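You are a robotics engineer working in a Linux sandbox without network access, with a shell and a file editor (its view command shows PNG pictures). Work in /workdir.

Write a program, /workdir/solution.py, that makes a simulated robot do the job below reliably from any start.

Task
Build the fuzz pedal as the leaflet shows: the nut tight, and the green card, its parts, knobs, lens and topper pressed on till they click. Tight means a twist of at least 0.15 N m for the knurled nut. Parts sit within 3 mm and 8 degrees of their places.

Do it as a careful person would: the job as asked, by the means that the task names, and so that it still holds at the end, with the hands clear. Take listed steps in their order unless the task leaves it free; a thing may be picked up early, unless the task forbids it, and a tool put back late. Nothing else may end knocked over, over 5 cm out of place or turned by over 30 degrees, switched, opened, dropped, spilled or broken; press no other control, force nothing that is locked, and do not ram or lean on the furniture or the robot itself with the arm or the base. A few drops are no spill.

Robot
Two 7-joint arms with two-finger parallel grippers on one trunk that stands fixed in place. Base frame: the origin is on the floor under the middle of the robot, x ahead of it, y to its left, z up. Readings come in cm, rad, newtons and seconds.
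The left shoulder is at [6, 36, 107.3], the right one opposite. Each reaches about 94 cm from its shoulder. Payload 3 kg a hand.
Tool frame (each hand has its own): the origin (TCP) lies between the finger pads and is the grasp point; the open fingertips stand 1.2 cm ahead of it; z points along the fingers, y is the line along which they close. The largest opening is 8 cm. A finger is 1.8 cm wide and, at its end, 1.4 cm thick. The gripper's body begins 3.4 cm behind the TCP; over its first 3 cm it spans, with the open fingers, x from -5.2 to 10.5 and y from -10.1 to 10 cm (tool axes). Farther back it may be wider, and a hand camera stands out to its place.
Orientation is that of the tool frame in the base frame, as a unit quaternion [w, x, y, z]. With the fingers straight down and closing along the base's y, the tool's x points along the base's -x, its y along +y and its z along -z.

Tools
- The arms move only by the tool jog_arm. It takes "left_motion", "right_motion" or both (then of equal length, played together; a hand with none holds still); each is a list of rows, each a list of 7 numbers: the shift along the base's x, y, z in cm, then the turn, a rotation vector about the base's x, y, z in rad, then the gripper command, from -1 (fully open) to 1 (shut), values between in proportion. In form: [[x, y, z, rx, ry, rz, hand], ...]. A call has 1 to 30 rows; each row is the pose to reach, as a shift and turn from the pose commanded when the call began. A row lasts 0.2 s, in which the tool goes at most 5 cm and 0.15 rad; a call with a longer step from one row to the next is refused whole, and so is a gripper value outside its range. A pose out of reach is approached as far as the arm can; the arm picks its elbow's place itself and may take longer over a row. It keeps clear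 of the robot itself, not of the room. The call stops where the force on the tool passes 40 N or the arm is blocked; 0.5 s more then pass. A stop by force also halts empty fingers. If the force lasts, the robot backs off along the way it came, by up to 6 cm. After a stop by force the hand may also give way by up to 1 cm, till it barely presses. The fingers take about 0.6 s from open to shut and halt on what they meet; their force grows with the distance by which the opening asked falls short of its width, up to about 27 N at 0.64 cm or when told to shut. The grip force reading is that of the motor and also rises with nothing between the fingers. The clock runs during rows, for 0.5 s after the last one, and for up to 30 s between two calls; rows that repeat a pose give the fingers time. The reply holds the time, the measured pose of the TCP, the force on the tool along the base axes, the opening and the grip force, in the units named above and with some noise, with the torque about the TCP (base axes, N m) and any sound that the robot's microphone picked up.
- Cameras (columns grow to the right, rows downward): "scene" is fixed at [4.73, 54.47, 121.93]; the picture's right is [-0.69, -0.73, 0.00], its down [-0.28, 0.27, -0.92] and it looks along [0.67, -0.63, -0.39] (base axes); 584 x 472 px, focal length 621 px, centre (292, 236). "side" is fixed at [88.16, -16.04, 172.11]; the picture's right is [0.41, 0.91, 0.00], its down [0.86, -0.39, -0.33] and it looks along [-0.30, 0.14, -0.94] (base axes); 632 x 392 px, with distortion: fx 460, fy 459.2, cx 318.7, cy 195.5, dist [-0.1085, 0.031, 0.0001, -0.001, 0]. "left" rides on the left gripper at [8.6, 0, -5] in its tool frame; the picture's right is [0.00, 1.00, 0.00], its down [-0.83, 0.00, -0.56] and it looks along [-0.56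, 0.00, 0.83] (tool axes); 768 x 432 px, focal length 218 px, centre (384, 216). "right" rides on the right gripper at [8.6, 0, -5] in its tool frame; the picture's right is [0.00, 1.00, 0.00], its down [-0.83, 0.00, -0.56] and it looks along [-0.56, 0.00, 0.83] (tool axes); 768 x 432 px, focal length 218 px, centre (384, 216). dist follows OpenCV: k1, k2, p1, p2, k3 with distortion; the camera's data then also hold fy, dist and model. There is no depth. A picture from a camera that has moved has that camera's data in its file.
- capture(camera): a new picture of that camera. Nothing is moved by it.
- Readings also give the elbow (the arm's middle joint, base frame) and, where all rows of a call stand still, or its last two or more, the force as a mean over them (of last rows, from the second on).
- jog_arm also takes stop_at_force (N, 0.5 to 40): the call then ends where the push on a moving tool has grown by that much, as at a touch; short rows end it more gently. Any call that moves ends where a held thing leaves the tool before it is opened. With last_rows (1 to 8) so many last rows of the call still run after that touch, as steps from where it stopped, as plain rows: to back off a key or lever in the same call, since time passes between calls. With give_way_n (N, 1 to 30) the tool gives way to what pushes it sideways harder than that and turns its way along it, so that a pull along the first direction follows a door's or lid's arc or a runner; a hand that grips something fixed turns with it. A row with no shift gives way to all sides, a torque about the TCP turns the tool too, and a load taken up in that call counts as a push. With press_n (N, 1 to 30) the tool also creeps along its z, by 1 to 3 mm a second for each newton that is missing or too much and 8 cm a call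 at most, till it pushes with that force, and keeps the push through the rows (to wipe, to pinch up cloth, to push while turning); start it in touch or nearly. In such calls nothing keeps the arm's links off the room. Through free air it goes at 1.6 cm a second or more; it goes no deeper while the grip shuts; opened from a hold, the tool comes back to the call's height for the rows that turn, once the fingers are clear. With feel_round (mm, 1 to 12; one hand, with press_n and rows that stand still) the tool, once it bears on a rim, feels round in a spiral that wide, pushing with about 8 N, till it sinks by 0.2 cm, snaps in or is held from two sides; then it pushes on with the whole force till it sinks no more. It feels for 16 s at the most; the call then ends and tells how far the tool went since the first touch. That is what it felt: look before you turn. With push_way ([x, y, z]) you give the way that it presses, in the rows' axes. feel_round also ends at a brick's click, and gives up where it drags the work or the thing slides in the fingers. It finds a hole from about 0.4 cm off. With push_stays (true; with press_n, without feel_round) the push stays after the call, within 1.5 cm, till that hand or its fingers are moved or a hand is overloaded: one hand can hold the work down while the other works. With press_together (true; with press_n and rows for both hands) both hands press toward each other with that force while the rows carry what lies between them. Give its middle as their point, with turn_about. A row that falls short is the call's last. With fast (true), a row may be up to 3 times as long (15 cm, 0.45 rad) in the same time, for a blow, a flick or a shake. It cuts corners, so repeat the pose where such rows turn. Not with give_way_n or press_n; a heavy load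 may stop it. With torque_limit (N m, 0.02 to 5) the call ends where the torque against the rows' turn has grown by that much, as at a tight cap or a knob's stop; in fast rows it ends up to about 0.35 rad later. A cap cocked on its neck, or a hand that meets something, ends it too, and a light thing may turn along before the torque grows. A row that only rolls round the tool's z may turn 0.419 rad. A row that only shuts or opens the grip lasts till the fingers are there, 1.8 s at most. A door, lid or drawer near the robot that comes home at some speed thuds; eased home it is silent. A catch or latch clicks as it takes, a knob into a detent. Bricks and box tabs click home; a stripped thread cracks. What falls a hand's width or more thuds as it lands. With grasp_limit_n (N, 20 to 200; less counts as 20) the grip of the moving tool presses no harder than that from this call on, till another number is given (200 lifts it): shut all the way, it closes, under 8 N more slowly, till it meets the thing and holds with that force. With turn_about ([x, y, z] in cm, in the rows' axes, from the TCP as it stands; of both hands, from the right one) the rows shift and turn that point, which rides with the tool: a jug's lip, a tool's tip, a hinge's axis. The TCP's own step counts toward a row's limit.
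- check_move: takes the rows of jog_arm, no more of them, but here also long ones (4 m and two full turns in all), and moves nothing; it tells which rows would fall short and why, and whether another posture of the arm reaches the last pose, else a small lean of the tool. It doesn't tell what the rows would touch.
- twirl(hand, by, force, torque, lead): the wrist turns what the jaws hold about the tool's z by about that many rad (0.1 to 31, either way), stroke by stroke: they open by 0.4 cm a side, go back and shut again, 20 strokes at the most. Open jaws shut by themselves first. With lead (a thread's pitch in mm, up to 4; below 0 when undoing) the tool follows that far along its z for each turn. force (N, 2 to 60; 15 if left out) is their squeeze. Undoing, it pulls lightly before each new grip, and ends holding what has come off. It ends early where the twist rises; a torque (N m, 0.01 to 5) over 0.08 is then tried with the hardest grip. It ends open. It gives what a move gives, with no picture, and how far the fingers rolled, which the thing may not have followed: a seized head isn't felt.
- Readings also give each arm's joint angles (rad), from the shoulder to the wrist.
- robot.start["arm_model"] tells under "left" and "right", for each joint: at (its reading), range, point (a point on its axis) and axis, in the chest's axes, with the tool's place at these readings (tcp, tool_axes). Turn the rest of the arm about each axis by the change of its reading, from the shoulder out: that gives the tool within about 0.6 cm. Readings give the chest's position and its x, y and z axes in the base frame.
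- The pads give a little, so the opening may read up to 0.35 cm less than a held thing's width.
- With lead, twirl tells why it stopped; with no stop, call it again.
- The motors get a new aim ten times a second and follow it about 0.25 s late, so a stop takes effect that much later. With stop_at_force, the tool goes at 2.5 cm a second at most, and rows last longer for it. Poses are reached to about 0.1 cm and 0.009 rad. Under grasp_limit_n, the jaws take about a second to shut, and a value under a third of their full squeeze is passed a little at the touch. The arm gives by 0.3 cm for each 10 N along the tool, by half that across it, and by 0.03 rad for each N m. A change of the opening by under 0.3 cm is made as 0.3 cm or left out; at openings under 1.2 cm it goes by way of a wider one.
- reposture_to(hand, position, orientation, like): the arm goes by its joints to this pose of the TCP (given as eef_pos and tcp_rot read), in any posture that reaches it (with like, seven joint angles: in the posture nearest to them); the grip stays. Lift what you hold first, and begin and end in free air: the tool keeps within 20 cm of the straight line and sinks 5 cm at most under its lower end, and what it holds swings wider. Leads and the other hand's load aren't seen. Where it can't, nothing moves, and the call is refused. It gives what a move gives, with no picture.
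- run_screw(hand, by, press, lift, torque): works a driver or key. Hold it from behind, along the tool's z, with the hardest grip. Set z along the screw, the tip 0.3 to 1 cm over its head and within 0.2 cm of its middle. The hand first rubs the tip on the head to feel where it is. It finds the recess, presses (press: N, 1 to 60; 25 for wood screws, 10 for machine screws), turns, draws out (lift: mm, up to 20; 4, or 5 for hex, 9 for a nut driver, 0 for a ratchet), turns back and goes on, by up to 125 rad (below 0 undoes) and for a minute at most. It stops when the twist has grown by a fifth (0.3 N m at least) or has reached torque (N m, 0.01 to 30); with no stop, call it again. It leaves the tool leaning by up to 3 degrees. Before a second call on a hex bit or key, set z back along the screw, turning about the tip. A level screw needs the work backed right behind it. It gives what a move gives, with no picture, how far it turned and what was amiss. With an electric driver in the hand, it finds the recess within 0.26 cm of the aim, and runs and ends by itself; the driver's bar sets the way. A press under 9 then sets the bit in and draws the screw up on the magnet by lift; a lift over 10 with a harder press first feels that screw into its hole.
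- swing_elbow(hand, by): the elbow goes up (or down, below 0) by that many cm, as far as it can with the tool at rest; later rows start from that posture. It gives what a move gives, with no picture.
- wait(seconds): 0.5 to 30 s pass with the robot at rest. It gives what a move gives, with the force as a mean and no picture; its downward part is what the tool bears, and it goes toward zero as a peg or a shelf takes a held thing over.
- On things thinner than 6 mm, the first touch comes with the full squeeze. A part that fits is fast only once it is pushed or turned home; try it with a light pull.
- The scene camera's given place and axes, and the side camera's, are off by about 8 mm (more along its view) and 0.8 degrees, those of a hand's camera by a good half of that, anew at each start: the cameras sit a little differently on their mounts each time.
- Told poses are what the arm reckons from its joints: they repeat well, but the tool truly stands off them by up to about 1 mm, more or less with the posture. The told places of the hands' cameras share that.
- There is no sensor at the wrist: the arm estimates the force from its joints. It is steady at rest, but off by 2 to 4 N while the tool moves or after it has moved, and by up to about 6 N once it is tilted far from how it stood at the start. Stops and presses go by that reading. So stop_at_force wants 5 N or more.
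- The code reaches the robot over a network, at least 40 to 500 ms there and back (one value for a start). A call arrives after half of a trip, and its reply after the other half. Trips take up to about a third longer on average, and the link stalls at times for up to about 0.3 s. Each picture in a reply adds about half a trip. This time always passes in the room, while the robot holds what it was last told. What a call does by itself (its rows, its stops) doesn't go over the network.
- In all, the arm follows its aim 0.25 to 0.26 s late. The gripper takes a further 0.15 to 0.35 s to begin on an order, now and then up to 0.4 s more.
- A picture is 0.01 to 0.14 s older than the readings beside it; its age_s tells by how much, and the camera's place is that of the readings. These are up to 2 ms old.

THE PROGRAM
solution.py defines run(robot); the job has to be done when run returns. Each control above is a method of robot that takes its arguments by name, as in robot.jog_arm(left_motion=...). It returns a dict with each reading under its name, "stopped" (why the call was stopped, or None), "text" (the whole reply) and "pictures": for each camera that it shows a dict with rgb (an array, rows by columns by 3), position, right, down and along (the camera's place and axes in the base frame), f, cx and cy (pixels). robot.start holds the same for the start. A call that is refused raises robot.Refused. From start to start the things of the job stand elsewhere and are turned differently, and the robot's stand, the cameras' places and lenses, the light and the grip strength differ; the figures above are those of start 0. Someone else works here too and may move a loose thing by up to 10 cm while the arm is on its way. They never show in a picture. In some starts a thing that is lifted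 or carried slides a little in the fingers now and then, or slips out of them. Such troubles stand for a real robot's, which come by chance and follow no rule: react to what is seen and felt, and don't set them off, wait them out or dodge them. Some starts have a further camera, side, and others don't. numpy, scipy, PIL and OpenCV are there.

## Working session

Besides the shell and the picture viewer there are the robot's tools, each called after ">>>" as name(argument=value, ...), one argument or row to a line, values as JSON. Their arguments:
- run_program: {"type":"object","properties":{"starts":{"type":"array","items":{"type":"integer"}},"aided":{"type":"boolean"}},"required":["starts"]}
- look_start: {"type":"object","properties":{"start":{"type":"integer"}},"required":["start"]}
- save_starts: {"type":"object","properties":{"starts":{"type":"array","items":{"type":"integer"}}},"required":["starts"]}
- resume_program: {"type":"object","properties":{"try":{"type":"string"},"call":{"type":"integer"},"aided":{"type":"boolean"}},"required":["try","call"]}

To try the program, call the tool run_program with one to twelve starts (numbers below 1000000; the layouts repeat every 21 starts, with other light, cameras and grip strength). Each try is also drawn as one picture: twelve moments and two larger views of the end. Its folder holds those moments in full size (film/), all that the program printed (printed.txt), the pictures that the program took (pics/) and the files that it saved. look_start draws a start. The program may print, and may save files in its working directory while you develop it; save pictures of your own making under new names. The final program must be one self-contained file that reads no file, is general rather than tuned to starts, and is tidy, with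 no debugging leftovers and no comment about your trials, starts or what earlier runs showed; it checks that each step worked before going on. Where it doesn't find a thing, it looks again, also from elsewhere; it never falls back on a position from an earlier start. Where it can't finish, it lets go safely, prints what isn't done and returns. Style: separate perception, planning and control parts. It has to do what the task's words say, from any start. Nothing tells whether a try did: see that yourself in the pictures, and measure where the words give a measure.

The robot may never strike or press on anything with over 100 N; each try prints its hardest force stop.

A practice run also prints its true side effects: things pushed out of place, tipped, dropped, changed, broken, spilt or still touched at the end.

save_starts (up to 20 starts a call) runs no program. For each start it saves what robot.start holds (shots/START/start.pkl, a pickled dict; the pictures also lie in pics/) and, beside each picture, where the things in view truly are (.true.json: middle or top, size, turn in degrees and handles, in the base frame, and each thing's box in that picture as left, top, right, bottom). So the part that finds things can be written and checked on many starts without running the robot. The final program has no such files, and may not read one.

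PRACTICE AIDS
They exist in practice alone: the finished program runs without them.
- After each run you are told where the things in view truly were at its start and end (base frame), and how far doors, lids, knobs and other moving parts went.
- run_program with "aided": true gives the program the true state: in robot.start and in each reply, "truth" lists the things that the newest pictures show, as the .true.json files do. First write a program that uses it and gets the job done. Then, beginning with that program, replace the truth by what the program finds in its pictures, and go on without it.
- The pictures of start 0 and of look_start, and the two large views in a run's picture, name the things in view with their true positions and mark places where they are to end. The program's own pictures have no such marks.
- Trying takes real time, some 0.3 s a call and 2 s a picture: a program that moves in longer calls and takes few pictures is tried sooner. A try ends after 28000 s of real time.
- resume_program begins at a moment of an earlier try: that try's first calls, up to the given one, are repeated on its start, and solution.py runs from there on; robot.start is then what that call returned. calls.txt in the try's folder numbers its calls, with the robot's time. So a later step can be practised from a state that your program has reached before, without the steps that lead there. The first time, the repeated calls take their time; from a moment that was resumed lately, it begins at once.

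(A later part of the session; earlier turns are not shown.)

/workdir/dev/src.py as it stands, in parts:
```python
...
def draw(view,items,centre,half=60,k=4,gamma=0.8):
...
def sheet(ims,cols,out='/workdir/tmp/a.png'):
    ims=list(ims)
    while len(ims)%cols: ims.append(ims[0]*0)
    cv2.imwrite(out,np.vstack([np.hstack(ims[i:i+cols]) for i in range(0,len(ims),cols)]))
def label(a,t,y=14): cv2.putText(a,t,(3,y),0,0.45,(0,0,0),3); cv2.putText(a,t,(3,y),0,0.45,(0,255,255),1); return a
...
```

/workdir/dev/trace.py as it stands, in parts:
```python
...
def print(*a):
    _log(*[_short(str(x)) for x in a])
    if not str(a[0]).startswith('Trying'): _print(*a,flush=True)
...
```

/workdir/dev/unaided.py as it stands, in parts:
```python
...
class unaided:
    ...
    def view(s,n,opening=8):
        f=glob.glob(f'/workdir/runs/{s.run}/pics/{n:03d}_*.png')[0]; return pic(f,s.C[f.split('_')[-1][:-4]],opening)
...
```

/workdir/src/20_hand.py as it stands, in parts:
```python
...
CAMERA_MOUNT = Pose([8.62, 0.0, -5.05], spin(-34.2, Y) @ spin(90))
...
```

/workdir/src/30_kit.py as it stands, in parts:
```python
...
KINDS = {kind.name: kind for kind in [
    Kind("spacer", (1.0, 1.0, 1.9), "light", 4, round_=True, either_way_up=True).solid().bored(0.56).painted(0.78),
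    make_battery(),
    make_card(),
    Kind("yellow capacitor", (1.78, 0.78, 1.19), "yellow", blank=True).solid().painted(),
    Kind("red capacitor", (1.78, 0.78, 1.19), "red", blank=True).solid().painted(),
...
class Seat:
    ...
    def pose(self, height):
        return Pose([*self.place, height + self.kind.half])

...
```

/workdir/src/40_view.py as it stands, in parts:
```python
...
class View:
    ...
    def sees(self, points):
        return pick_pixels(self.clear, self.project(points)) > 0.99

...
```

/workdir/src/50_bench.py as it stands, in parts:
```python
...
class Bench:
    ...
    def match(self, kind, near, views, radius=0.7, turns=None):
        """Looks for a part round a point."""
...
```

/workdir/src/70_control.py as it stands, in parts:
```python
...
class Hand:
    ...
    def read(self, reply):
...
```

```bash
cd /workdir; cat dev/unaided.py dev/pics.py dev/crops.py dev/path.py; ls runs/051_start186 | head; ls runs/051_start186/pics | wc -l; head -c 600 runs/051_start186/calls.txt; cat src/45_match.py
```

```text
# views of an unaided, untraced run: U=unaided('043_start154'); U.view(502); U.job.bench
exec(open('/workdir/dev/replay_survey.py').read().split("if __name__")[0])
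def survey_pics(run):
    d=f'/workdir/runs/{run}'
    fs=sorted([f for f in glob.glob(d+'/pics/*.png') if f.endswith(('left.png','right.png')) and not f.split('/')[-1].startswith('000')],key=lambda f:int(f.split('/')[-1].split('_')[0]))
    out=[]
    for f in fs[:14]:
        s=f.split('_')[-1][:-4]; k=sum(o[0]==s for o in out); out.append((s,f,8.0 if k<4 else 3.0,told(json.load(open(f[:-4]+'.json')))@CAMERA_MOUNT.inverse()))
    return out
class unaided:
    def __init__(s,run,stock=True):
        s.run=run; f=f'/workdir/tmp/un{"" if stock else 0}_{run}.pkl'; P=lambda p:(p.pos,p.rot)
        if not os.path.exists(f):
            j=replay(run,stock); b=j.bench
            pickle.dump((P(b.mat),P(b.pedal),[(t.kind.name,P(t.pose),t.score) for t in b.loose],{k:(P(h.camera.mount),h.camera.gain) for k,h in j.hands.items()}),open(f,'wb'))
        m,p,l,c=pickle.load(open(f,'rb')); s.bench=b=Bench(Pose(*m)); b.pedal=Pose(*p); b.loose=[Thing(KINDS[n],Pose(*q),sc) for n,q,sc in l]; s.C={}
        for k,(mo,g) in c.items(): s.C[k]=Camera(); s.C[k].mount=Pose(*mo); s.C[k].gain=g
    def view(s,n,opening=8):
        f=glob.glob(f'/workdir/runs/{s.run}/pics/{n:03d}_*.png')[0]; return pic(f,s.C[f.split('_')[-1][:-4]],opening)
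    def upto(s,k):
        b=s.bench; b.fitted=[Thing(x.kind,x.pose(x.home or x.rest)) for x in SEATS[:k]]
        for x in SEATS[:k]:
            t=b.nearest(x.kind)
            if t: b.loose.remove(t)
        return b
import sys,cv2,numpy as np,glob
run='/workdir/runs/'+sys.argv[1]; ims=[]
for n in sys.argv[2:]:
    f=[f for f in glob.glob(f'{run}/pics/{int(n):03d}_*.png')][0]; a=cv2.imread(f)[::-1,::-1].copy()
    cv2.putText(a,f.split('/')[-1],(4,16),0,0.6,(0,255,255),2); ims.append(a)
while len(ims)%2: ims.append(ims[0]*0)
cv2.imwrite('/workdir/tmp/a.png',np.vstack([np.hstack(ims[i:i+2]) for i in range(0,len(ims),2)]))
# python3 dev/crops.py RUN x y z half n1 n2 ...: crops round a base-frame point
exec(open('/workdir/dev/unaided.py').read())
U=unaided(sys.argv[1],False); c=np.array(list(map(float,sys.argv[2:5]))); h=int(sys.argv[5])
sheet([label(draw(U.view(int(n)),[],c,half=h,k=max(1,round(125/h))),n) for n in sys.argv[6:]],6)
import glob,json,sys,numpy as np
run='/workdir/runs/'+sys.argv[1]; a,b=map(int,sys.argv[2:4])
calls=[l.split() for l in open(run+'/calls.txt')]
caps=[c for c in calls if c[3]=='capture']
fs=sorted([f for f in glob.glob(run+'/pics/*.json') if f.endswith(('left.json','right.json')) and not f.split('/')[-1].startswith('000')],key=lambda f:int(f.split('/')[-1].split('_')[0]))
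print(len(caps),len(fs))
for c,f in zip(caps,fs):
    if a<=int(c[0])<=b:
        p=json.load(open(f)); al=np.array(p['along']); pos=np.array(p['position']); hit=pos+al*(76-pos[2])/al[2]
        print(c[0],c[1],f.split('/')[-1][:-5],pos.round(1).tolist(),'->',hit[:2].round(1).tolist())
calls.txt
film
film.png
pics
printed.txt
solution.py
3806
1 1.9 s jog_arm
2 3.8 s jog_arm
3 4.2 s capture
4 4.7 s capture
5 7.9 s jog_arm
6 8.3 s check_move
7 11.3 s jog_arm
8 11.7 s capture
9 12.1 s check_move
10 14.8 s jog_arm
11 15.1 s capture
12 15.7 s check_move
13 18.4 s jog_arm
14 18.7 s capture
15 19.2 s check_move
16 20.7 s jog_arm
17 24.0 s jog_arm
18 24.4 s capture
19 24.9 s check_move
20 27.6 s jog_arm
21 28.0 s capture
22 28.5 s check_move
23 31.2 s jog_arm
24 31.5 s capture
25 35.4 s jog_arm
26 35.8 s check_move
27 39.9 s jog_arm
28 40.3 s capture
29 40.8 s check_move
30 43.7 s jog_arm
31 44.0 s capture
32 44.5 s check_move
33 47.4 s joCLEAR, SURE, LIKELY, FAINT = 0.5, 0.3, 0.18, 0.05  # how well a model matches the pictures


class Thing:
    """A part as it was last seen."""

    def __init__(self, kind, pose, score=0.0):
        self.kind, self.pose, self.score = kind, pose, score
        self.views, self.failures, self.setbacks = [], [], 0
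        self.sank = self.clicked = self.moved = False
        self.certain = score > CLEAR  # it has been seen clearly, or held
        self.hemmed_in = 0  # how often no way to take it was found
        self.least = LIKELY  # the score that it needs to count as seen

    @property
    def level(self):
        return degrees_apart(self.pose.rot, levelled(self.kind, self.pose.rot)) < (4 if self.kind.large else 7)

    def agrees_with(self, other):
        return (np.linalg.norm(self.pose.pos - other.pose.pos) < 0.3
                and degrees_apart(self.kind.twin(self.pose.rot, other.pose.rot), other.pose.rot) < 12)


def resting_turns(kind):
    """The ways a small part may lie on a level top."""
    def around(rot, span):
        return [spin(yaw) @ rot for yaw in range(0, span, 15)]

    if not kind.round:
        rolls = 180 if kind.blank or kind.either_way_up else 360
        lying = [rot for roll in range(0, rolls, 90) for rot in around(spin(roll, X), 360 if kind.keyed else 180)]
        return lying + [rot for end in (90, -90)[:1 + kind.keyed] for rot in around(spin(end, Y), rolls)]
    turns = around(np.eye(3), 360) if kind.keyed else [np.eye(3)]
    if not kind.either_way_up:
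        turns.append(spin(180, X))
    return turns + [rot for roll in ((0, 90, 180, 270) if kind.keyed else (0,))
                    for rot in around(spin(90, Y) @ spin(roll), 180 if kind.either_way_up else 360)]


def levelled(kind, rot):
    """The turn into which a part falls from this one when it is let go on a level top; a large one is laid upright."""
    now = rot[:, 2 if kind.round or kind.large else np.abs(rot[2]).argmax()]
    if kind.large:
        then = Z
    elif kind.round and abs(now[2]) < np.cos(np.arctan2(kind.size[0], kind.size[2])):
        then = unit(now * [1, 1, 0])
    else:
        then = Z * np.sign(now[2])
    return turn(unit(np.cross(now, then) + 1e-12) * np.radians(angle_between(now, then))) @ rot


def settle(kind, rot, places, ground):
    """The height of a turned part's middle at each place, and whether a step would prop it up there."""
    skin = kind.skin @ rot.T
    skin = skin[skin[:, 2] < skin[:, 2].min() + 1.3]
    skin = skin[np.argsort(skin[:, 2])][::1 + len(skin) // 150]
    inset = skin[:, :2] * (1 - 0.17 / np.maximum(np.linalg.norm(skin[:, :2], axis=1, keepdims=True), 0.17))
    under = ground.at(places[:, None, :2] + inset)
    heights = (under - skin[:, 2]).max(1)
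    above = heights[:, None] + skin[:, 2]
    touching = above - under < 0.25
    step = np.where(touching, under, 0).max(1) - np.where(touching, under, np.inf).min(1)
    beside = (ground.at(places[:, None, :2] + 1.15 * skin[:, :2]) > above).any(1)
    return heights, (step > 0.25) | (beside & (above[:, 0] - under[:, 0] < 0.1))


def likeness(kind, turns, middles, views, blockers=(), soft=False):
    """Scores poses of a part by the edges and colours in some views; middles holds a row of positions for each turn."""
    turns = np.array(turns)
    anchors = middles[:, middles.shape[1] // 2][:, None]
    sums = {}

    def turned(vectors):
        return vectors @ turns.transpose(0, 2, 1)

    def in_sight(view, points):
        flat = points.reshape(-1, 3)
        hidden = ~view.sees(flat)
        if not kind.plain:
            own = [Pose(anchor[0], rot) for anchor, rot in zip(anchors, turns)]
            hidden |= np.concatenate([kind.shape.hides(pose.local(view.eye.pos), pose.local(row))
                                      for pose, row in zip(own, points)])
        for shape, pose in blockers:
            hidden |= shape.hides(pose.local(view.eye.pos), pose.local(flat), -0.12)
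        return ~hidden.reshape(points.shape[:2])

    def gather(name, image, uv, weights, moves, directions=None):
        used = np.arange(len(turns))[:, None], np.argsort(-weights, axis=1)[:, :max(1, (weights > 0).sum(1).max())]
        values = pick_pixels(image, uv[used].astype(np.float32)[:, None] + moves[:, :, None])
        weights, weight = weights[used][..., None].astype(np.float32), weights.sum(1, keepdims=True)
        if directions is None:
            total = (values @ weights)[..., 0]
        else:  # edges that run only one way, as along a line, count for less
            directions = directions[used].astype(np.float32)
            values = values[..., 0] * directions[:, None, :, 0] + values[..., 1] * directions[:, None, :, 1]
            centred = directions - (directions * weights).sum(1, keepdims=True) / (weight[..., None] + 1e-6)
            total = (values @ weights)[..., 0] - 0.6 * np.linalg.norm(values @ (centred * weights), axis=2)
        old = sums.get(name, (0, 0))
        sums[name] = old[0] + total, old[1] + weight

    def mean(name, prior, doubt):
        total, weight = sums.get(name, (0, 0))
        return (total + prior * doubt) / (weight + doubt)

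    samples = kind.shape.samples
    points, tangents, first, second = (turned(samples[:, i:i + 3]) for i in (0, 3, 6, 9))
    points = points + anchors
    painted_on = (samples[:, 6:9] == samples[:, 9:12]).all(1)
    stands_out = kind.tint not in ("light", "blue", "black") and kind.plain
    for view in views:
        scale = view.scale(anchors[0, 0])
        trust = min(scale, 20) / 20
        moves = (view.project(middles) - view.project(anchors)).astype(np.float32)
        toward = unit(view.eye.pos - points)
        a, b = (first * toward).sum(2), (second * toward).sum(2)
        outline = (a > 0) != (b > 0)
        inner = ramp(np.minimum(a, b), 0.1, 0.4) * np.where(painted_on, 1, 0.5) * (samples[:, 12] == 0)
        uv, n = view.edge_normals(points, tangents)
        length = np.linalg.norm(view.project(points + 0.01 * tangents) - uv, axis=2) / (0.01 * scale)
        weights = trust * in_sight(view, points) * np.minimum(length, 1)
        field = view.soft_edges if soft else view.edges
        gather("edges", field, uv, weights * np.where(outline, 1, inner), moves, doubled(n))
        if stands_out:
            outward = n * np.sign(((uv - view.project(anchors)) * n).sum(2, keepdims=True))
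            gather("beyond", view.tint(kind.tint), uv + 2.5 * outward, weights * outline, moves)
        for tint, probes in kind.probes.items():
            spots, normals = turned(probes[:, :3]) + anchors, turned(probes[:, 3:])
            toward = unit(view.eye.pos - spots)
            squareness = (normals * toward).sum(2)
            facing = ramp(squareness, 0.15, 0.5)
            if kind.mirroring:
                facing *= ramp(2 * squareness * normals[..., 2] - toward[..., 2], -0.1, 0.2)
            gather(tint, view.tint(tint), view.project(spots), trust * facing * in_sight(view, spots), moves)
    marks = sum(0.25 * (mean(tint, 0.4, 0.5) - 0.4) for tint in kind.probes if tint != kind.tint)
    colour = mean(kind.tint, 0.0, 0.5)
    return mean("edges", 0.0, 6.0) * (0.4 + 0.6 * colour) + 0.4 * (colour - 1) - 0.4 * mean("beyond", 0.0, 1.0) + marks


def score_pose(kind, pose, views, blockers=()):
    return float(likeness(kind, [pose.rot], pose.pos[None, None], views, blockers)[0, 0])


def leaning_turns(kind, flat, downhill):
    """The ways a part may lean on a step: with a face on the step's edge, or with an edge of its own on the table."""
    along, turns = np.cross(Z, downhill), []
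    for rot in flat:
        own = max((np.cross(Z, way) for way in (*rot.T, *-rot.T) if abs(way[2]) < 0.1), key=lambda hinge: hinge @ along)
        hinges = [along] + [own] * int(own @ along < 0.98 and not (kind.round and abs(rot[2, 2]) > 0.9))
        turns += [spin(degrees, hinge) @ rot for hinge in hinges for degrees in (18, 33, 48)]
    return turns


def tipped_turns(rot):
    """The ways a part may lean on anything at all, having tipped over an edge of the face that it rests on here."""
    edge = unit(min(rot.T, key=lambda axis: abs(axis[2])) * [1, 1, 0])
    return [spin(yaw) @ spin(degrees, spin(side) @ edge) @ rot
            for yaw, side, degrees in product(range(0, 360, 15), range(0, 360, 90), (20, 35, 50))]


def match_part(kind, turns, near, radius, views, ground, blockers, leans=False, on_step=False):
    """The pose near a point, in one of some turns, in which a part best explains the views."""
    places, starts, found = np.asarray(near) * [1, 1, 0] + grid(radius, max(0.14, radius / 7)), [], []
    for batch in (turns[first:first + 60] for first in range(0, len(turns), 60)):
        heights, propped = map(np.array, zip(*(settle(kind, rot, places, ground) for rot in batch)))
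        middles = places + heights[..., None] * Z
        scores = likeness(kind, batch, middles, views, blockers, soft=True) - (on_step & ~propped)
        starts += [(row.max(), Pose(spots[row.argmax()], rot)) for row, spots, rot in zip(scores, middles, batch)]
    starts.sort(key=lambda start: -start[0])
    play = (0.2, 0.2, 0.15, 10, 10, 10) if leans else (0.2, 0.2, 0.04, 0, 0, 10)
    reaches = (2, 2) if kind.radius < 2 else (5, 4, 3, 2, 2)
    for pose in (pose for score, pose in starts[:5] if score > starts[0][0] - 0.25):
        if kind.radius < 2:
            pose = best_nearby(kind, pose, views, blockers)
        pose, _ = fit(kind.shape, pose, views, play, reaches, blockers=blockers)
        found.append(Thing(kind, pose, score_pose(kind, pose, views, blockers) - 0.04 * leans))
    return max(found, key=lambda thing: thing.score)


def best_nearby(kind, pose, views, blockers):
    turns, places = [spin(by) @ pose.rot for by in (0, -5, 5)], pose.pos + grid(0.15, 0.07)
    scores = likeness(kind, turns, np.tile(places, (len(turns), 1, 1)), views, blockers)
    turned, place = np.unravel_index(scores.argmax(), scores.shape)
    return Pose(places[place], turns[turned])


def colour_patch(kind, near, view):
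    """Pixels on the border of a large part's colour round a point, and each pixel's distance from that patch."""
    tidying, size = (cv2.MORPH_OPEN, 9) if kind.plain else (cv2.MORPH_CLOSE, 5)
    coloured = cv2.morphologyEx(view.tint(kind.tint) & view.clear & 128, tidying, np.ones((size, size), np.uint8))
    pieces = [piece[:, 0] for piece in cv2.findContours(coloured, cv2.RETR_EXTERNAL, cv2.CHAIN_APPROX_NONE)[0]]
    spots = [view.on_level(piece, MAT_Z + 2)[:, :2] - near[:2] for piece in pieces]
    pieces = [piece for piece, spot in zip(pieces, spots)
              if np.ptp(spot, axis=0).max() > 4 and (np.abs(spot.mean(0)) < [8, 13]).all()]
    if not pieces:
        return None
    border = max(pieces, key=len)
    distance = cv2.distanceTransform(cv2.fillConvexPoly(view.clear.copy(), cv2.convexHull(border), 0), cv2.DIST_L2, 5)
    return view, border[::1 + len(border) // 80].astype(float), distance


def cover_patches(kind, patches, start):
    """Moves a large part till it covers the patches and little else. A start holds x, y, z, yaw, pitch and roll."""
    rim = np.vstack([lifted(rim_points(kind.outline, 3.0)[0], z) for z in (-kind.half, kind.half)])

    def posed(values):
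        return Pose(values[:3], Rotation.from_euler("ZYX", values[3:], degrees=True).as_matrix())

    def gaps(values):
        pose, parts = posed(values), [(values - start)[4:] * [0.5, 1.5]]
        for view, border, distance in patches:
            hull = cv2.convexHull(view.project(pose(kind.shape.corners[0])).astype(np.float32))[:, 0]
            normals = unit((np.roll(hull, -1, 0) - hull)[:, ::-1] * [1, -1] + 1e-9)
            parts += [np.maximum(((border[:, None] - hull) * normals).sum(2).max(1), 0),
                      (1.0 if kind.plain else 0.3) * pick_pixels(distance, view.project(pose(rim)))]
        return np.concatenate(parts)

    def slopes(values):
        return np.column_stack([(gaps(values + step) - gaps(values - step)) / (2 * step.max())
                                for step in np.diag(steps)])

    steps = [0.1, 0.1, 0.1, 1, 1, 1]
    return posed(least_squares(gaps, start, slopes, loss="soft_l1", f_scale=2, x_scale=steps, max_nfev=25).x)


def match_tumbled(kind, near, views, blockers):
    """Poses at any attitude in which a large part may lie round a point."""
    patches = [patch for view in views if (patch := colour_patch(kind, near, view))]
    if len(patches) < 2:
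        return []
    spots = [view.on_level(border, MAT_Z + 2.5) for view, border, _ in patches]
    spread = sum(np.cov(spot[:, :2].T) for spot in spots)
    middle, yaw = np.median([spot.mean(0) for spot in spots], axis=0), heading(np.linalg.eigh(spread)[1][:, 1])
    body, play = Shape(0.4).prism(kind.outline, -kind.half, kind.half), (0.7, 0.7, 0.7, 8, 8, 8)
    starts = [cover_patches(kind, patches, np.array([*middle, yaw, 0, roll])) for roll in range(0, 180, 15)]
    bodies = [fit(body, start, views, play, (12, 9, 6, 4, 3, 2), blockers=blockers) for start in starts]
    fits = [fit(kind.shape, pose @ Pose(rot=flip), views, play, (5, 3, 2, 2), blockers=blockers)
            for pose, _ in sorted(bodies, key=lambda result: -result[1])[:4]
            for flip in (np.eye(3), spin(180, X), spin(180, Y), spin(180))]
    return [Thing(kind, pose, max(score_pose(kind, pose, views, blockers), met - 0.35) - 0.04 - 0.1 * (pose.tilt > 125))
            for pose, met in fits]


FLIP = Pose(rot=spin(180, X))


def best_face(pose, views, spots):
    """The view that best shows a part's top or underside, how squarely, and the pose in which that face is the top."""
    faces = [(unit(view.eye.pos - pose.pos) @ end.rot[:, 2] * view.sees(end(spots)).all(), end, view)
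             for end in (pose, pose @ FLIP) for view in views]
    return max(faces, key=lambda face: face[0])


def read_print(pose, views):
    """A battery's pose, set right by the face that is best in view: its top alone is printed on."""
    spots = grid(0.8, 0.08) + [-0.4, 0, KINDS["battery"].half]
    facing, end, view = best_face(pose, views, spots)
    if facing < 0.4:
        return pose
    return end if pick_pixels(view.speckle, view.project(end(spots))).mean() > 0.11 else end @ FLIP


def read_pointer(pose, views):
    """A knob's pose, set right by the end that is best in view: its top has a white line, its underside a dark bore."""
    spokes = np.stack([circle(d, sides=72) for d in np.linspace(0.7, 1.4, 6)], 1)
    facing, end, view = best_face(pose, views, lifted(circle(1.6), POINTER_Z))

    def brightness(spots):
        points = np.concatenate([spots, np.full((*spots.shape[:-1], 1), POINTER_Z)], -1)
        return pick_pixels(view.image, view.project(end(points))).min(-1)

    rays = brightness(spokes).mean(1)
    lines = rays - np.maximum(np.roll(rays, 9), np.roll(rays, -9))
    if facing < 0.4 or lines.max() < 0.1:
        return end @ FLIP if facing >= 0.4 and brightness(circle(0.2)).mean() < 0.7 * np.median(rays) else pose
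    end = end @ Pose(rot=spin(5 * lines.argmax()))
    middle, along, across = end.pos, np.linspace(0.27, 0.75, 16), np.linspace(-0.4, 0.4, 41)
    for _ in range(3):
        strips = brightness(np.stack(np.meshgrid(along, across, indexing="ij"), -1))
        level = 0.7 * np.percentile(strips, 25, axis=1, keepdims=True) + 0.3 * strips.max(1, keepdims=True)
        weights = np.maximum(strips - level, 1e-9)
        slope, offset = np.polyfit(along, weights @ across / weights.sum(1), 1)
        end = end @ Pose(offset * Y, turn(np.arctan(slope) * Z))
    return Pose(middle, end.rot)


READERS = {"battery": read_print, "knob": read_pointer}


def still_there(thing, view):
    """Whether a picture shows a part about where it was last seen."""
    pose, met = fit(thing.kind.shape, thing.pose, [view], (0.15, 0.15, 0.05, 3, 3, 5))
    return met > 0.5 or score_pose(thing.kind, pose, [view]) > min(0.05, thing.score - 0.3)
```

View /workdir/runs/051_start186/film.png

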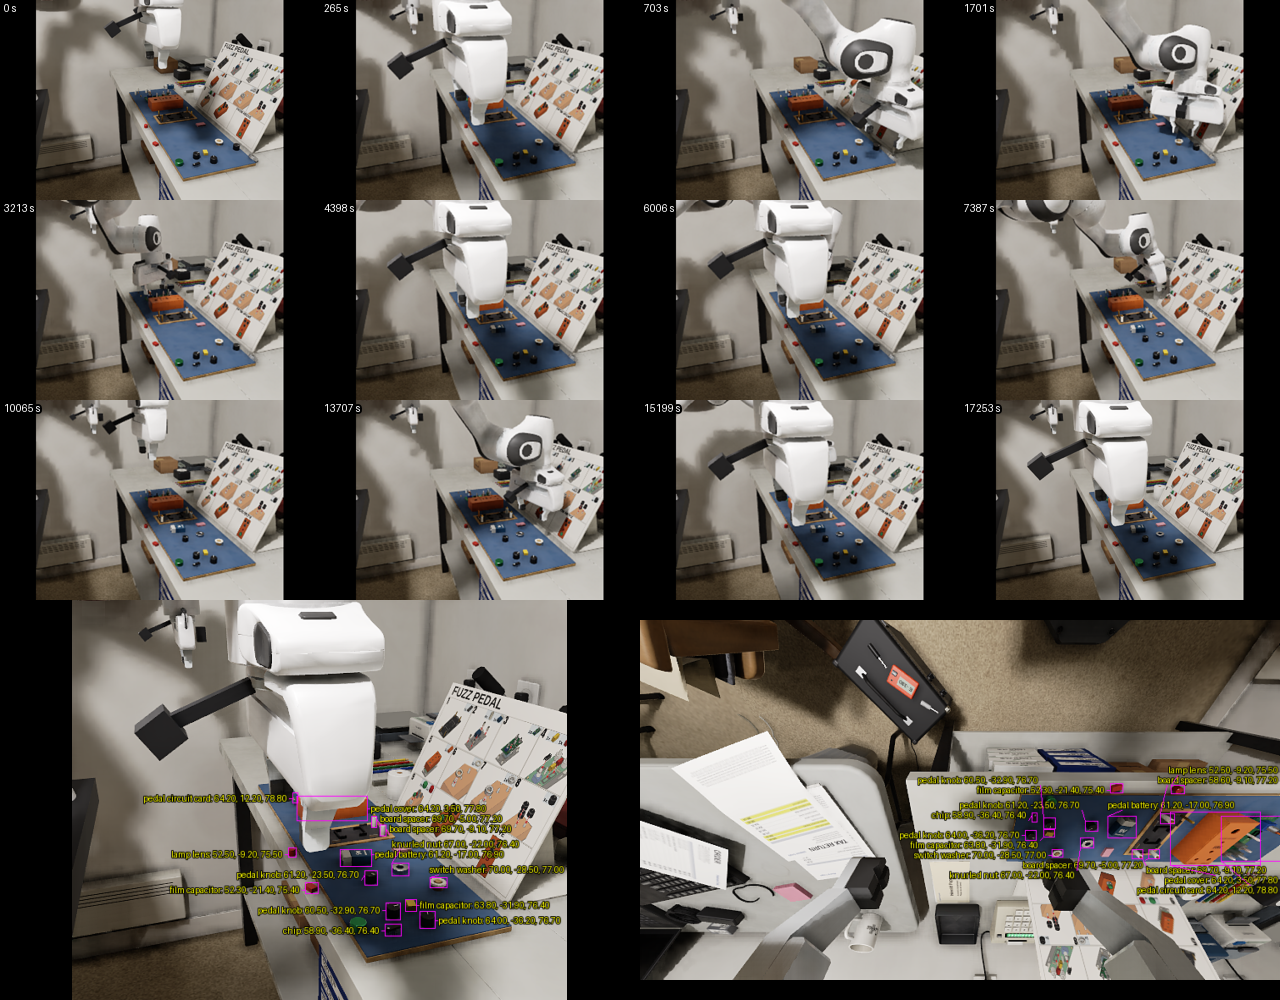

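View /workdir/runs/051_start188/film.png

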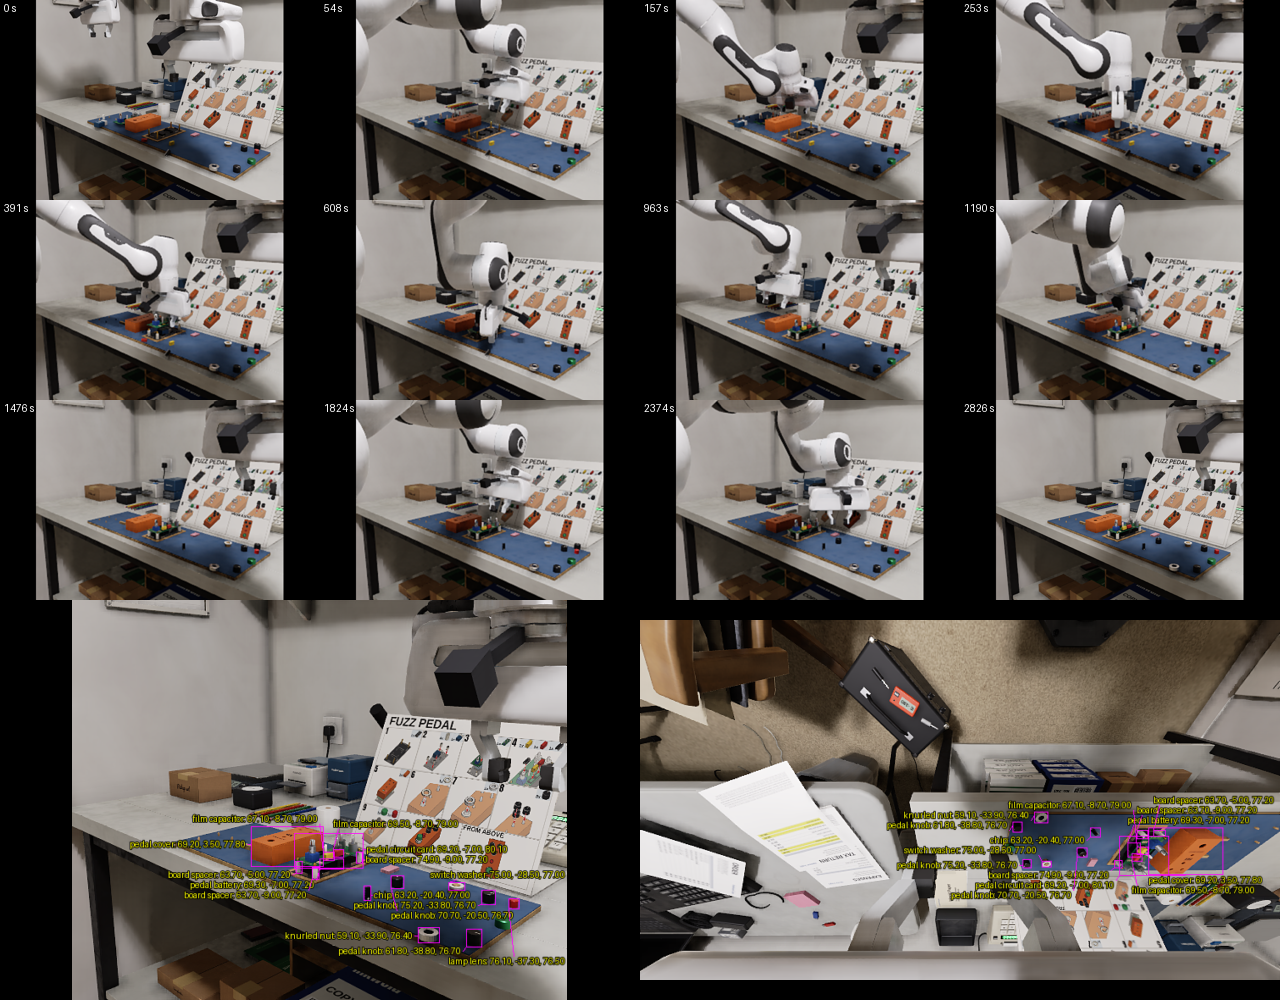

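```bash
cd /workdir && cat dev/replay_survey.py | head -40; python3 dev/path.py 051_start186 60 330 | cut -c1-80 | head -90
```

```text
# python3 dev/replay_survey.py 033_start107 : runs Job.survey on a run's saved pictures
exec(open('/workdir/dev/src.py').read())
import os,json
def survey_pics(run):
    d=f'/workdir/runs/{run}'
    fs=sorted([f for f in glob.glob(d+'/pics/*.png') if f.endswith(('left.png','right.png')) and not f.split('/')[-1].startswith('000')],key=lambda f:int(f.split('/')[-1].split('_')[0]))
    if os.path.exists(d+'/views.pkl') and len((vs:=pickle.load(open(d+'/views.pkl','rb')))[0])>3:
        n=pickle.load(open(d+'/state_0.pkl','rb'))['n']
        return [(v[1],f,v[2],Pose(*v[3])) for v,f in zip(vs,fs) if v[0]<=n]
    st=pickle.load(open('/workdir/shots/%s/start.pkl'%run.split('start')[1],'rb')); out=[]; M={}
    for s in SHOULDERS:
        w,x,y,z=st[s+'_tcp_rot']; M[s]=Pose(st[s+'_eef_pos'],Rotation.from_quat([x,y,z,w]).as_matrix()).inverse()@told(st['pictures'][s])
    for f in fs[:14]:
        s=f.split('_')[-1][:-4]; k=sum(o[0]==s for o in out); out.append((s,f,8.0 if k<4 else 3.0,told(json.load(open(f[:-4]+'.json')))@M[s].inverse()))
    return out
def replay(run,stock=True):
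    job=object.__new__(Job); todo=survey_pics(run); job.seen=[]
    class H:
        def __init__(s,side): s.side,s.camera=side,Camera()
        def travel(s,*a): pass
        def look(s):
            x=next(x for x in todo if x[0]==s.side); todo.remove(x); v=pic(x[1],s.camera,x[2],(x[3].pos,x[3].rot)); job.seen.append(v); return v
    job.hands={s:H(s) for s in SHOULDERS}; job.park=lambda h:None; job.under_way=None
    job.sweep=lambda side:[job.hands[side].look() for x in list(todo) if x[0]==side]
    old=Bench.sightings
    if not stock: Bench.sightings=lambda *a:[]
    job.survey(); Bench.sightings=old; return job
if __name__=='__main__':
    for name in ('calibrate_mount','find_mat','fit'):
        def w(f,name):
            def g(*a,**k):
                r=f(*a,**k)
                if name=='calibrate_mount': print(name,round(r,2),a[0].mount.pos-CAMERA_MOUNT.pos)
                elif name=='find_mat' or a[0] is MAT: print(name,r[0].pos,round(r[0].yaw,2),round(r[1],2))
                return r
            return g
        globals()[name]=w(globals()[name],name)
    lp=Bench.locate_pedal
    def _lp(b,*a): r=lp(b,*a); print('pedal',b.pedal.pos,round(b.pedal.yaw,2),round(r,2)); return r
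    Bench.locate_pedal=_lp
1899 1899
61 124.2 075_left [56.1, 19.1, 93.0] -> [60.4, 19.1]
64 126.9 078_left [56.1, 7.1, 93.1] -> [60.5, 7.1]
67 129.6 082_left [65.1, 7.0, 93.0] -> [69.4, 7.1]
70 132.3 085_left [67.1, 19.0, 93.0] -> [71.5, 19.1]
73 135.0 088_left [67.1, 31.1, 93.0] -> [71.4, 31.1]
77 153.8 093_right [56.1, -10.0, 93.0] -> [60.4, -10.0]
80 156.7 096_right [56.1, -22.9, 93.0] -> [60.4, -22.9]
83 159.8 100_right [56.1, -36.0, 93.0] -> [60.4, -36.0]
86 162.6 103_right [67.2, -36.0, 93.0] -> [71.5, -36.0]
89 165.6 106_right [67.2, -23.0, 93.0] -> [71.5, -23.0]
92 168.6 110_right [65.2, -10.0, 93.0] -> [69.4, -10.0]
95 186.1 114_right [69.2, -17.4, 87.6] -> [69.3, -11.0]
99 194.7 119_right [64.9, -13.0, 87.7] -> [76.5, -19.7]
103 204.6 124_right [73.2, -22.4, 87.6] -> [66.6, -10.8]
108 230.1 130_left [79.6, 16.5, 86.4] -> [74.5, 13.6]
112 239.3 135_left [72.8, 15.5, 86.5] -> [85.0, 15.5]
115 246.2 138_left [77.9, 7.5, 86.5] -> [77.9, 13.3]
119 268.9 143_right [51.5, -32.5, 86.5] -> [56.6, -29.6]
122 275.0 146_right [49.2, -24.6, 86.5] -> [55.3, -35.2]
126 297.2 151_right [76.9, -26.6, 86.7] -> [71.8, -23.7]
130 306.5 156_right [67.2, -25.7, 86.7] -> [79.5, -25.7]
134 316.0 160_right [76.9, -26.7, 86.7] -> [71.7, -23.7]
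141 345.2 168_right [53.2, -31.4, 86.9] -> [53.2, -25.4]
145 353.8 173_right [49.0, -26.9, 86.9] -> [59.8, -33.3]
149 362.3 177_right [53.2, -37.5, 86.8] -> [53.3, -25.0]
152 367.7 180_right [56.0, -10.0, 89.0] -> [59.0, -6.5]
155 371.4 184_right [56.1, -22.9, 89.0] -> [59.1, -19.5]
158 375.2 187_right [56.1, -35.9, 89.0] -> [59.1, -32.5]
161 378.7 190_right [65.1, -36.0, 89.0] -> [68.1, -32.5]
164 382.5 193_right [65.1, -23.0, 89.0] -> [68.1, -19.6]
167 386.2 196_right [65.0, -10.0, 89.0] -> [68.0, -6.5]
171 403.6 201_right [75.6, -39.1, 89.4] -> [71.9, -32.6]
175 412.6 205_right [66.5, -37.3, 87.1] -> [72.8, -37.4]
178 426.3 209_right [51.2, -32.4, 86.5] -> [57.1, -32.5]
181 433.2 212_right [55.6, -36.8, 86.5] -> [49.6, -26.2]
185 443.4 216_right [49.2, -25.5, 86.5] -> [55.3, -36.1]
188 457.0 220_right [52.2, -34.9, 86.5] -> [55.1, -40.0]
192 465.6 224_right [53.1, -41.6, 86.6] -> [53.2, -29.5]
196 474.2 228_right [46.3, -32.6, 86.5] -> [56.8, -38.8]
202 487.9 235_left [56.1, 31.0, 89.0] -> [59.1, 34.5]
205 491.5 238_left [56.1, 19.1, 89.0] -> [59.1, 22.5]
208 495.1 241_left [56.1, 7.0, 89.0] -> [59.1, 10.5]
211 498.6 244_left [67.1, 7.0, 89.0] -> [70.1, 10.5]
214 502.1 247_left [67.1, 19.0, 89.0] -> [70.1, 22.5]
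217 505.6 251_left [67.2, 31.0, 89.0] -> [70.1, 34.5]
220 518.6 254_left [54.0, 20.2, 87.4] -> [59.6, 23.3]
223 522.7 257_left [62.2, 10.6, 87.6] -> [67.9, 13.8]
227 530.7 261_left [66.5, 15.9, 87.6] -> [59.7, 4.1]
231 542.7 266_right [67.8, 4.6, 87.6] -> [61.2, 16.2]
235 552.2 270_right [56.1, -10.0, 93.0] -> [60.4, -10.0]
238 556.2 273_right [56.1, -23.0, 93.1] -> [60.5, -23.0]
241 560.0 276_right [56.1, -36.0, 93.0] -> [60.4, -36.0]
245 565.8 280_right [67.1, -36.0, 93.0] -> [71.4, -36.0]
248 569.5 284_right [67.1, -23.0, 93.0] -> [71.4, -23.0]
251 573.2 287_right [65.1, -9.9, 93.0] -> [69.4, -10.0]
255 581.5 291_right [65.7, 11.1, 87.5] -> [60.2, 14.4]
258 585.1 294_right [65.0, 2.1, 88.4] -> [61.6, 8.1]
262 592.2 298_right [49.4, 15.1, 86.9] -> [54.7, 20.3]
267 606.3 304_right [63.5, -15.0, 86.8] -> [68.8, -9.9]
276 624.9 313_right [69.9, -10.8, 88.1] -> [69.9, -4.1]
280 632.4 318_right [65.6, -6.2, 88.1] -> [77.6, -13.2]
284 641.0 322_right [73.9, -15.6, 88.1] -> [67.0, -3.7]
288 647.2 326_right [64.2, -14.5, 87.2] -> [69.5, -9.1]
293 658.6 331_right [63.6, -15.1, 86.7] -> [68.7, -9.9]
301 676.0 340_right [69.7, -10.9, 88.1] -> [69.7, -4.1]
305 683.5 344_right [65.5, -6.3, 88.1] -> [77.5, -13.4]
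309 692.0 348_right [73.8, -15.8, 88.1] -> [66.8, -3.8]
312 696.5 351_right [76.4, -39.4, 87.0] -> [71.1, -36.3]
316 705.9 356_right [66.7, -38.4, 87.0] -> [79.3, -38.5]
319 712.3 359_right [56.1, -10.0, 93.0] -> [60.4, -10.0]
322 715.2 362_right [56.1, -23.0, 93.0] -> [60.4, -22.9]
325 718.2 365_right [56.1, -36.0, 93.0] -> [60.3, -36.0]
328 721.0 368_right [67.1, -35.9, 93.0] -> [71.3, -35.9]
```

```bash
cd /workdir && python3 dev/path.py 051_start188 440 800 | cut -c1-80 | awk '{print $1,$3,$4,$5,$6,$8,$9}' | head -120
```

```text
302      
444 493_left [61.2, 31.1, 93.0] [65.5, 31.1]
447 496_left [61.2, 19.1, 93.1] [65.5, 19.2]
450 500_left [61.2, 7.1, 93.0] [65.5, 7.2]
453 503_left [64.2, 7.1, 93.0] [68.5, 7.2]
456 506_left [68.2, 19.0, 93.0] [72.5, 19.1]
459 509_left [70.2, 31.1, 93.0] [74.5, 31.2]
463 513_right [61.2, -10.0, 92.9] [65.6, -9.9]
466 516_right [61.2, -22.9, 93.0] [65.5, -22.9]
469 519_right [61.2, -36.0, 93.0] [65.5, -36.0]
472 522_right [70.2, -35.9, 93.0] [74.5, -35.9]
475 525_right [70.2, -22.9, 92.9] [74.5, -22.9]
478 528_right [66.2, -9.9, 93.0] [70.5, -9.9]
482 533_right [82.1, -37.1, 86.5] [77.0, -34.3]
486 537_right [72.3, -36.3, 86.5] [84.4, -36.2]
489 540_right [61.2, -20.4, 87.5] [67.6, -20.3]
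492 543_right [65.8, -24.6, 87.5] [59.1, -13.2]
496 548_right [59.2, -13.4, 87.5] [65.8, -24.9]
499 551_right [53.2, -10.0, 89.0] [56.1, -6.5]
502 554_right [61.2, -23.0, 89.0] [64.1, -19.5]
505 557_right [61.2, -36.0, 89.0] [64.1, -32.5]
508 560_right [70.2, -35.9, 89.0] [73.1, -32.4]
511 563_right [70.2, -22.9, 89.0] [73.1, -19.4]
514 566_right [56.3, -10.0, 89.0] [59.1, -6.4]
518 571_left [61.2, 31.1, 89.0] [64.1, 34.6]
521 574_left [61.2, 19.0, 89.1] [64.1, 22.6]
524 577_left [61.2, 7.0, 89.0] [64.1, 10.6]
527 580_left [72.2, 7.1, 89.0] [75.1, 10.6]
530 583_left [72.2, 19.1, 89.0] [75.1, 22.6]
533 586_left [72.2, 31.1, 89.0] [75.1, 34.6]
538 591_right [79.2, -7.9, 87.8] [73.4, -4.6]
542 595_right [69.4, -6.9, 87.2] [82.4, -6.8]
546 599_right [86.1, 1.6, 89.4] [83.9, 1.5]
549 603_right [86.1, 1.5, 89.3] [83.9, 1.5]
552 606_right [86.1, 1.6, 89.4] [83.9, 1.6]
555 609_right [70.9, 2.8, 88.4] [65.0, 6.3]
561 615_right [60.6, 3.8, 88.7] [69.1, 3.9]
572 626_right [86.1, 1.4, 89.4] [84.0, 1.4]
575 629_right [86.0, 1.5, 89.5] [83.9, 1.5]
578 632_right [86.0, 1.5, 89.4] [83.9, 1.5]
581 636_right [71.0, 2.6, 88.3] [64.9, 6.0]
586 641_right [60.6, 3.6, 88.8] [69.2, 3.7]
597 652_right [86.0, 1.6, 89.3] [84.0, 1.6]
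600 655_right [86.0, 1.6, 89.3] [83.9, 1.5]
603 658_right [86.0, 1.6, 89.3] [83.9, 1.6]
606 661_right [71.0, 2.6, 88.3] [65.0, 6.0]
611 666_right [60.6, 3.6, 88.7] [69.2, 3.7]
622 678_right [85.9, 1.5, 88.7] [83.8, 1.5]
625 681_right [85.9, 1.6, 88.7] [83.8, 1.6]
628 684_right [85.9, 1.5, 88.7] [83.8, 1.5]
637 693_right [86.4, 1.3, 90.3] [84.0, 1.4]
640 696_right [86.4, 1.3, 90.4] [84.1, 1.4]
648 705_right [61.2, -9.9, 93.0] [65.5, -9.9]
651 708_right [61.2, -22.9, 93.0] [65.5, -22.9]
654 711_right [61.1, -35.9, 92.9] [65.5, -35.9]
657 714_right [70.2, -35.9, 93.0] [74.5, -35.9]
660 717_right [70.1, -22.9, 93.0] [74.5, -22.9]
663 720_right [66.2, -9.9, 93.0] [70.5, -9.9]
667 724_left [61.2, 31.1, 93.0] [65.5, 31.1]
670 727_left [61.2, 19.0, 93.0] [65.5, 19.1]
673 730_left [61.2, 7.1, 93.0] [65.5, 7.2]
676 733_left [64.2, 7.0, 93.1] [68.5, 7.1]
679 736_left [68.2, 19.1, 93.1] [72.5, 19.2]
682 739_left [70.2, 31.0, 93.1] [74.5, 31.1]
687 745_right [82.1, -37.3, 86.4] [77.0, -34.3]
691 749_right [72.3, -36.2, 86.4] [84.5, -36.3]
694 752_right [61.3, -20.4, 87.5] [67.7, -20.3]
697 755_right [65.8, -24.7, 87.5] [59.0, -13.1]
701 759_right [59.3, -13.4, 87.5] [65.9, -25.0]
704 763_right [53.2, -9.9, 89.0] [56.1, -6.4]
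707 766_right [61.2, -23.0, 89.0] [64.2, -19.4]
710 769_right [61.2, -35.9, 89.0] [64.2, -32.4]
713 772_right [70.2, -36.0, 89.0] [73.1, -32.4]
716 775_right [70.2, -22.9, 89.0] [73.1, -19.4]
719 778_right [56.2, -9.9, 89.0] [59.1, -6.4]
723 782_left [61.2, 31.0, 89.0] [64.2, 34.6]
726 785_left [61.2, 19.1, 89.0] [64.1, 22.6]
729 788_left [61.2, 7.1, 89.0] [64.2, 10.6]
732 791_left [72.2, 7.1, 89.0] [75.1, 10.6]
735 794_left [72.2, 19.1, 89.0] [75.1, 22.6]
738 797_left [72.2, 31.1, 89.0] [75.1, 34.6]
742 801_right [79.0, -8.6, 86.9] [75.9, -3.2]
746 805_right [70.0, -6.8, 87.0] [82.6, -6.8]
750 810_right [86.2, 1.5, 89.6] [84.0, 1.5]
753 813_right [86.2, 1.5, 89.7] [84.0, 1.5]
756 816_right [70.9, 2.6, 88.3] [64.9, 6.0]
761 821_right [60.6, 3.6, 88.7] [69.3, 3.6]
772 832_right [86.3, 1.4, 89.8] [84.0, 1.5]
775 835_right [86.3, 1.4, 89.8] [84.0, 1.5]
778 838_right [70.9, 2.6, 88.4] [64.9, 6.0]
783 843_right [60.6, 3.6, 88.7] [69.2, 3.6]
794 855_right [86.4, 1.4, 90.2] [84.1, 1.4]
797 858_right [86.4, 1.4, 90.2] [84.1, 1.4]
800 861_right [86.4, 1.4, 90.2] [84.1, 1.4]
```

>>> save_starts(
  starts=[186,188],
)

```text
shots/186: start.pkl, pics/000_scene.true.json, pics/000_right.true.json, pics/000_left.true.json, pics/000_side.true.json
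shots/188: start.pkl, pics/000_scene.true.json, pics/000_right.true.json, pics/000_left.true.json, pics/000_side.true.json
```

```bash
cd /workdir && cat > tmp/d186.py <<'EOF'
exec(open('/workdir/dev/unaided.py').read())
U=unaided('051_start186'); b=U.bench
print('mat',b.mat.pos,b.mat.yaw,'pedal',b.pedal.pos,b.pedal.yaw)
for t in b.loose: print(t.kind.name,t.pose.pos.round(1),round(t.pose.tilt),round(t.score,2))
print({k:(c.mount.pos-CAMERA_MOUNT.pos).round(2) for k,c in U.C.items()})
fs=sorted([int(f.split('/')[-1].split('_')[0]) for f in glob.glob('/workdir/runs/051_start186/pics/*_left.png')])[:30]; print(fs)
c=np.array([61.3,22.8,76.9]); k=KINDS['spacer']
ims=[]
for n in fs[2:]:
    v=U.view(n)
    if v.sees(c[None])[0] and np.linalg.norm(v.eye.pos-c)<22:
        t=b.match(k,c,[v],0.8); print(n,t.pose.pos.round(2),round(t.pose.tilt),round(t.score,2))
        ims.append(label(draw(v,[],c,half=40,k=3),n))
sheet(ims[:12],6)
EOF
python3 tmp/d186.py; cp tmp/a.png tmp/a186.png
```

```text
mat [64.139 -6.995 76.   ] 0.1429365120809732 pedal [64.139 -6.995 76.   ] -0.02090040019602767
card [64.  11.8 77.1] 0 0.34
cover [64.   3.5 78.3] 1 0.33
washer [ 70.  -28.5  77.1] 0 1.08
knob [ 73.4 -32.5  76.8] 0 0.7
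yellow capacitor [ 63.7 -31.9  76.4] 90 0.7
nut [ 75.4 -37.7  76.1] 31 0.64
battery [73.2 24.8 76.9] 0 0.61
knob [ 64.  -36.2  76.7] 0 0.59
topper [ 54.8 -34.2  76.5] 0 0.59
knob [ 60.5 -32.9  76.7] 0 0.56
red capacitor [ 52.3 -21.4  75.4] 90 0.5
lens [52.5 -9.2 75.5] 0 0.28
spacer [55.9 21.4 76.9] 0 0.27
chip [ 58.9 -36.4  76.5] 0 0.26
spacer [58.4 28.3 75.9] 0 0.25
spacer [79.1 12.4 81. ] 90 0.24
spacer [77.7 15.8 76. ] 0 0.19
{'left': array([-0.82, -0.13,  1.05]), 'right': array([-0.64, -0.3 ,  0.46])}
[0, 3, 9, 13, 16, 21, 25, 28, 58, 62, 68, 72, 75, 78, 82, 85, 88, 130, 135, 138, 235, 238, 241, 244, 247, 251, 254, 257, 261, 399]
9 [61.08 22.12 76.95] 0 0.6Traceback (most recent call last):
  File "/workdir/tmp/d186.py", line 13, in <module>
    ims.append(label(draw(v,[],c,half=40,k=3),n))
               ~~~~~^^^^^^^^^^^^^^^^^^^^^^^^^^^^
  File "<string>", line 18, in label
cv2.error: OpenCV(4.12.0) :-1: error: (-5:Bad argument) in function 'putText'
> Overload resolution failed:
>  - Can't convert object to 'str' for 'text'
>  - Can't convert object to 'str' for 'text'
```

```bash
cd /workdir && cat > tmp/d188.py <<'EOF'
exec(open('/workdir/dev/unaided.py').read())
U=unaided('051_start188',False); b=U.bench
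c=np.array([63.2,-20.4,77.0]); k=KINDS['chip']
ns=sorted([int(f.split('/')[-1].split('_')[0]) for f in glob.glob('/workdir/runs/051_start188/pics/*_right.png')])
ns=[n for n in ns if 380<n<550]; print(ns)
ims=[]
for n in ns:
    v=U.view(n)
    if v.sees(c[None])[0] and np.linalg.norm(v.eye.pos-c)<13.5:
        t=b.match(k,c,[v],0.8); print(n,v.eye.pos.round(1),t.pose.pos.round(2),round(t.pose.tilt),round(t.score,2))
        ims.append(label(draw(v,[],c,half=40,k=3),n))
sheet(ims[-12:],6)
EOF
python3 tmp/d188.py; python3 dev/path.py 051_start188 330 444 | awk '{print $1,$3,$4,$5,$6,$8,$9}'
```

```text
[384, 397, 401, 405, 409, 413, 416, 420, 424, 430, 433, 436, 439, 442, 445, 513, 516, 519, 522, 525, 528, 533, 537, 540, 543, 548]
384 [ 66.  -22.9  86.9] [ 62.96 -21.31  76.4 ] 90 -0.38
302      
331 374_right [58.1, -20.6, 86.5] [58.1, -14.7]
335 379_right [53.8, -16.0, 86.5] [64.1, -22.0]
340 384_right [65.6, -23.0, 86.4] [59.6, -19.5]
352 397_right [63.2, -22.4, 87.5] [63.2, -16.0]
356 401_right [58.9, -17.9, 87.5] [70.3, -24.5]
360 405_right [67.2, -27.3, 87.5] [60.6, -15.9]
363 409_right [61.7, -44.0, 85.9] [61.7, -38.5]
367 413_right [59.2, -37.7, 85.9] [64.9, -47.6]
370 416_right [81.7, -34.5, 87.4] [78.6, -39.9]
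374 420_right [72.8, -36.2, 86.5] [84.8, -36.1]
377 424_right [63.2, -12.4, 94.0] [63.1, -33.0]
383 430_right [61.3, -10.0, 93.0] [65.5, -9.9]
386 433_right [61.2, -23.0, 93.0] [65.5, -22.8]
389 436_right [61.2, -36.0, 93.0] [65.5, -35.9]
392 439_right [70.2, -36.0, 93.0] [74.5, -35.9]
395 442_right [70.2, -23.0, 93.0] [74.5, -22.9]
398 445_right [66.2, -10.0, 93.0] [70.5, -9.9]
402 450_left [61.2, 31.2, 93.0] [65.6, 31.1]
405 453_left [61.2, 19.2, 93.0] [65.5, 19.1]
408 456_left [61.2, 7.2, 93.1] [65.5, 7.1]
411 459_left [64.2, 7.2, 93.1] [68.6, 7.1]
414 462_left [68.2, 19.2, 93.1] [72.5, 19.1]
417 465_left [70.2, 31.2, 93.1] [74.6, 31.1]
421 469_left [86.6, 1.4, 90.7] [84.2, 1.5]
424 473_left [86.6, 1.4, 90.7] [84.1, 1.5]
433 482_left [87.1, 1.5, 92.2] [84.5, 1.6]
436 485_left [87.1, 1.5, 92.2] [84.5, 1.6]
444 493_left [61.2, 31.1, 93.0] [65.5, 31.1]Traceback (most recent call last):
  File "/workdir/tmp/d188.py", line 11, in <module>
    ims.append(label(draw(v,[],c,half=40,k=3),n))
               ~~~~~^^^^^^^^^^^^^^^^^^^^^^^^^^^^
  File "<string>", line 18, in label
cv2.error: OpenCV(4.12.0) :-1: error: (-5:Bad argument) in function 'putText'
> Overload resolution failed:
>  - Can't convert object to 'str' for 'text'
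>  - Can't convert object to 'str' for 'text'
```

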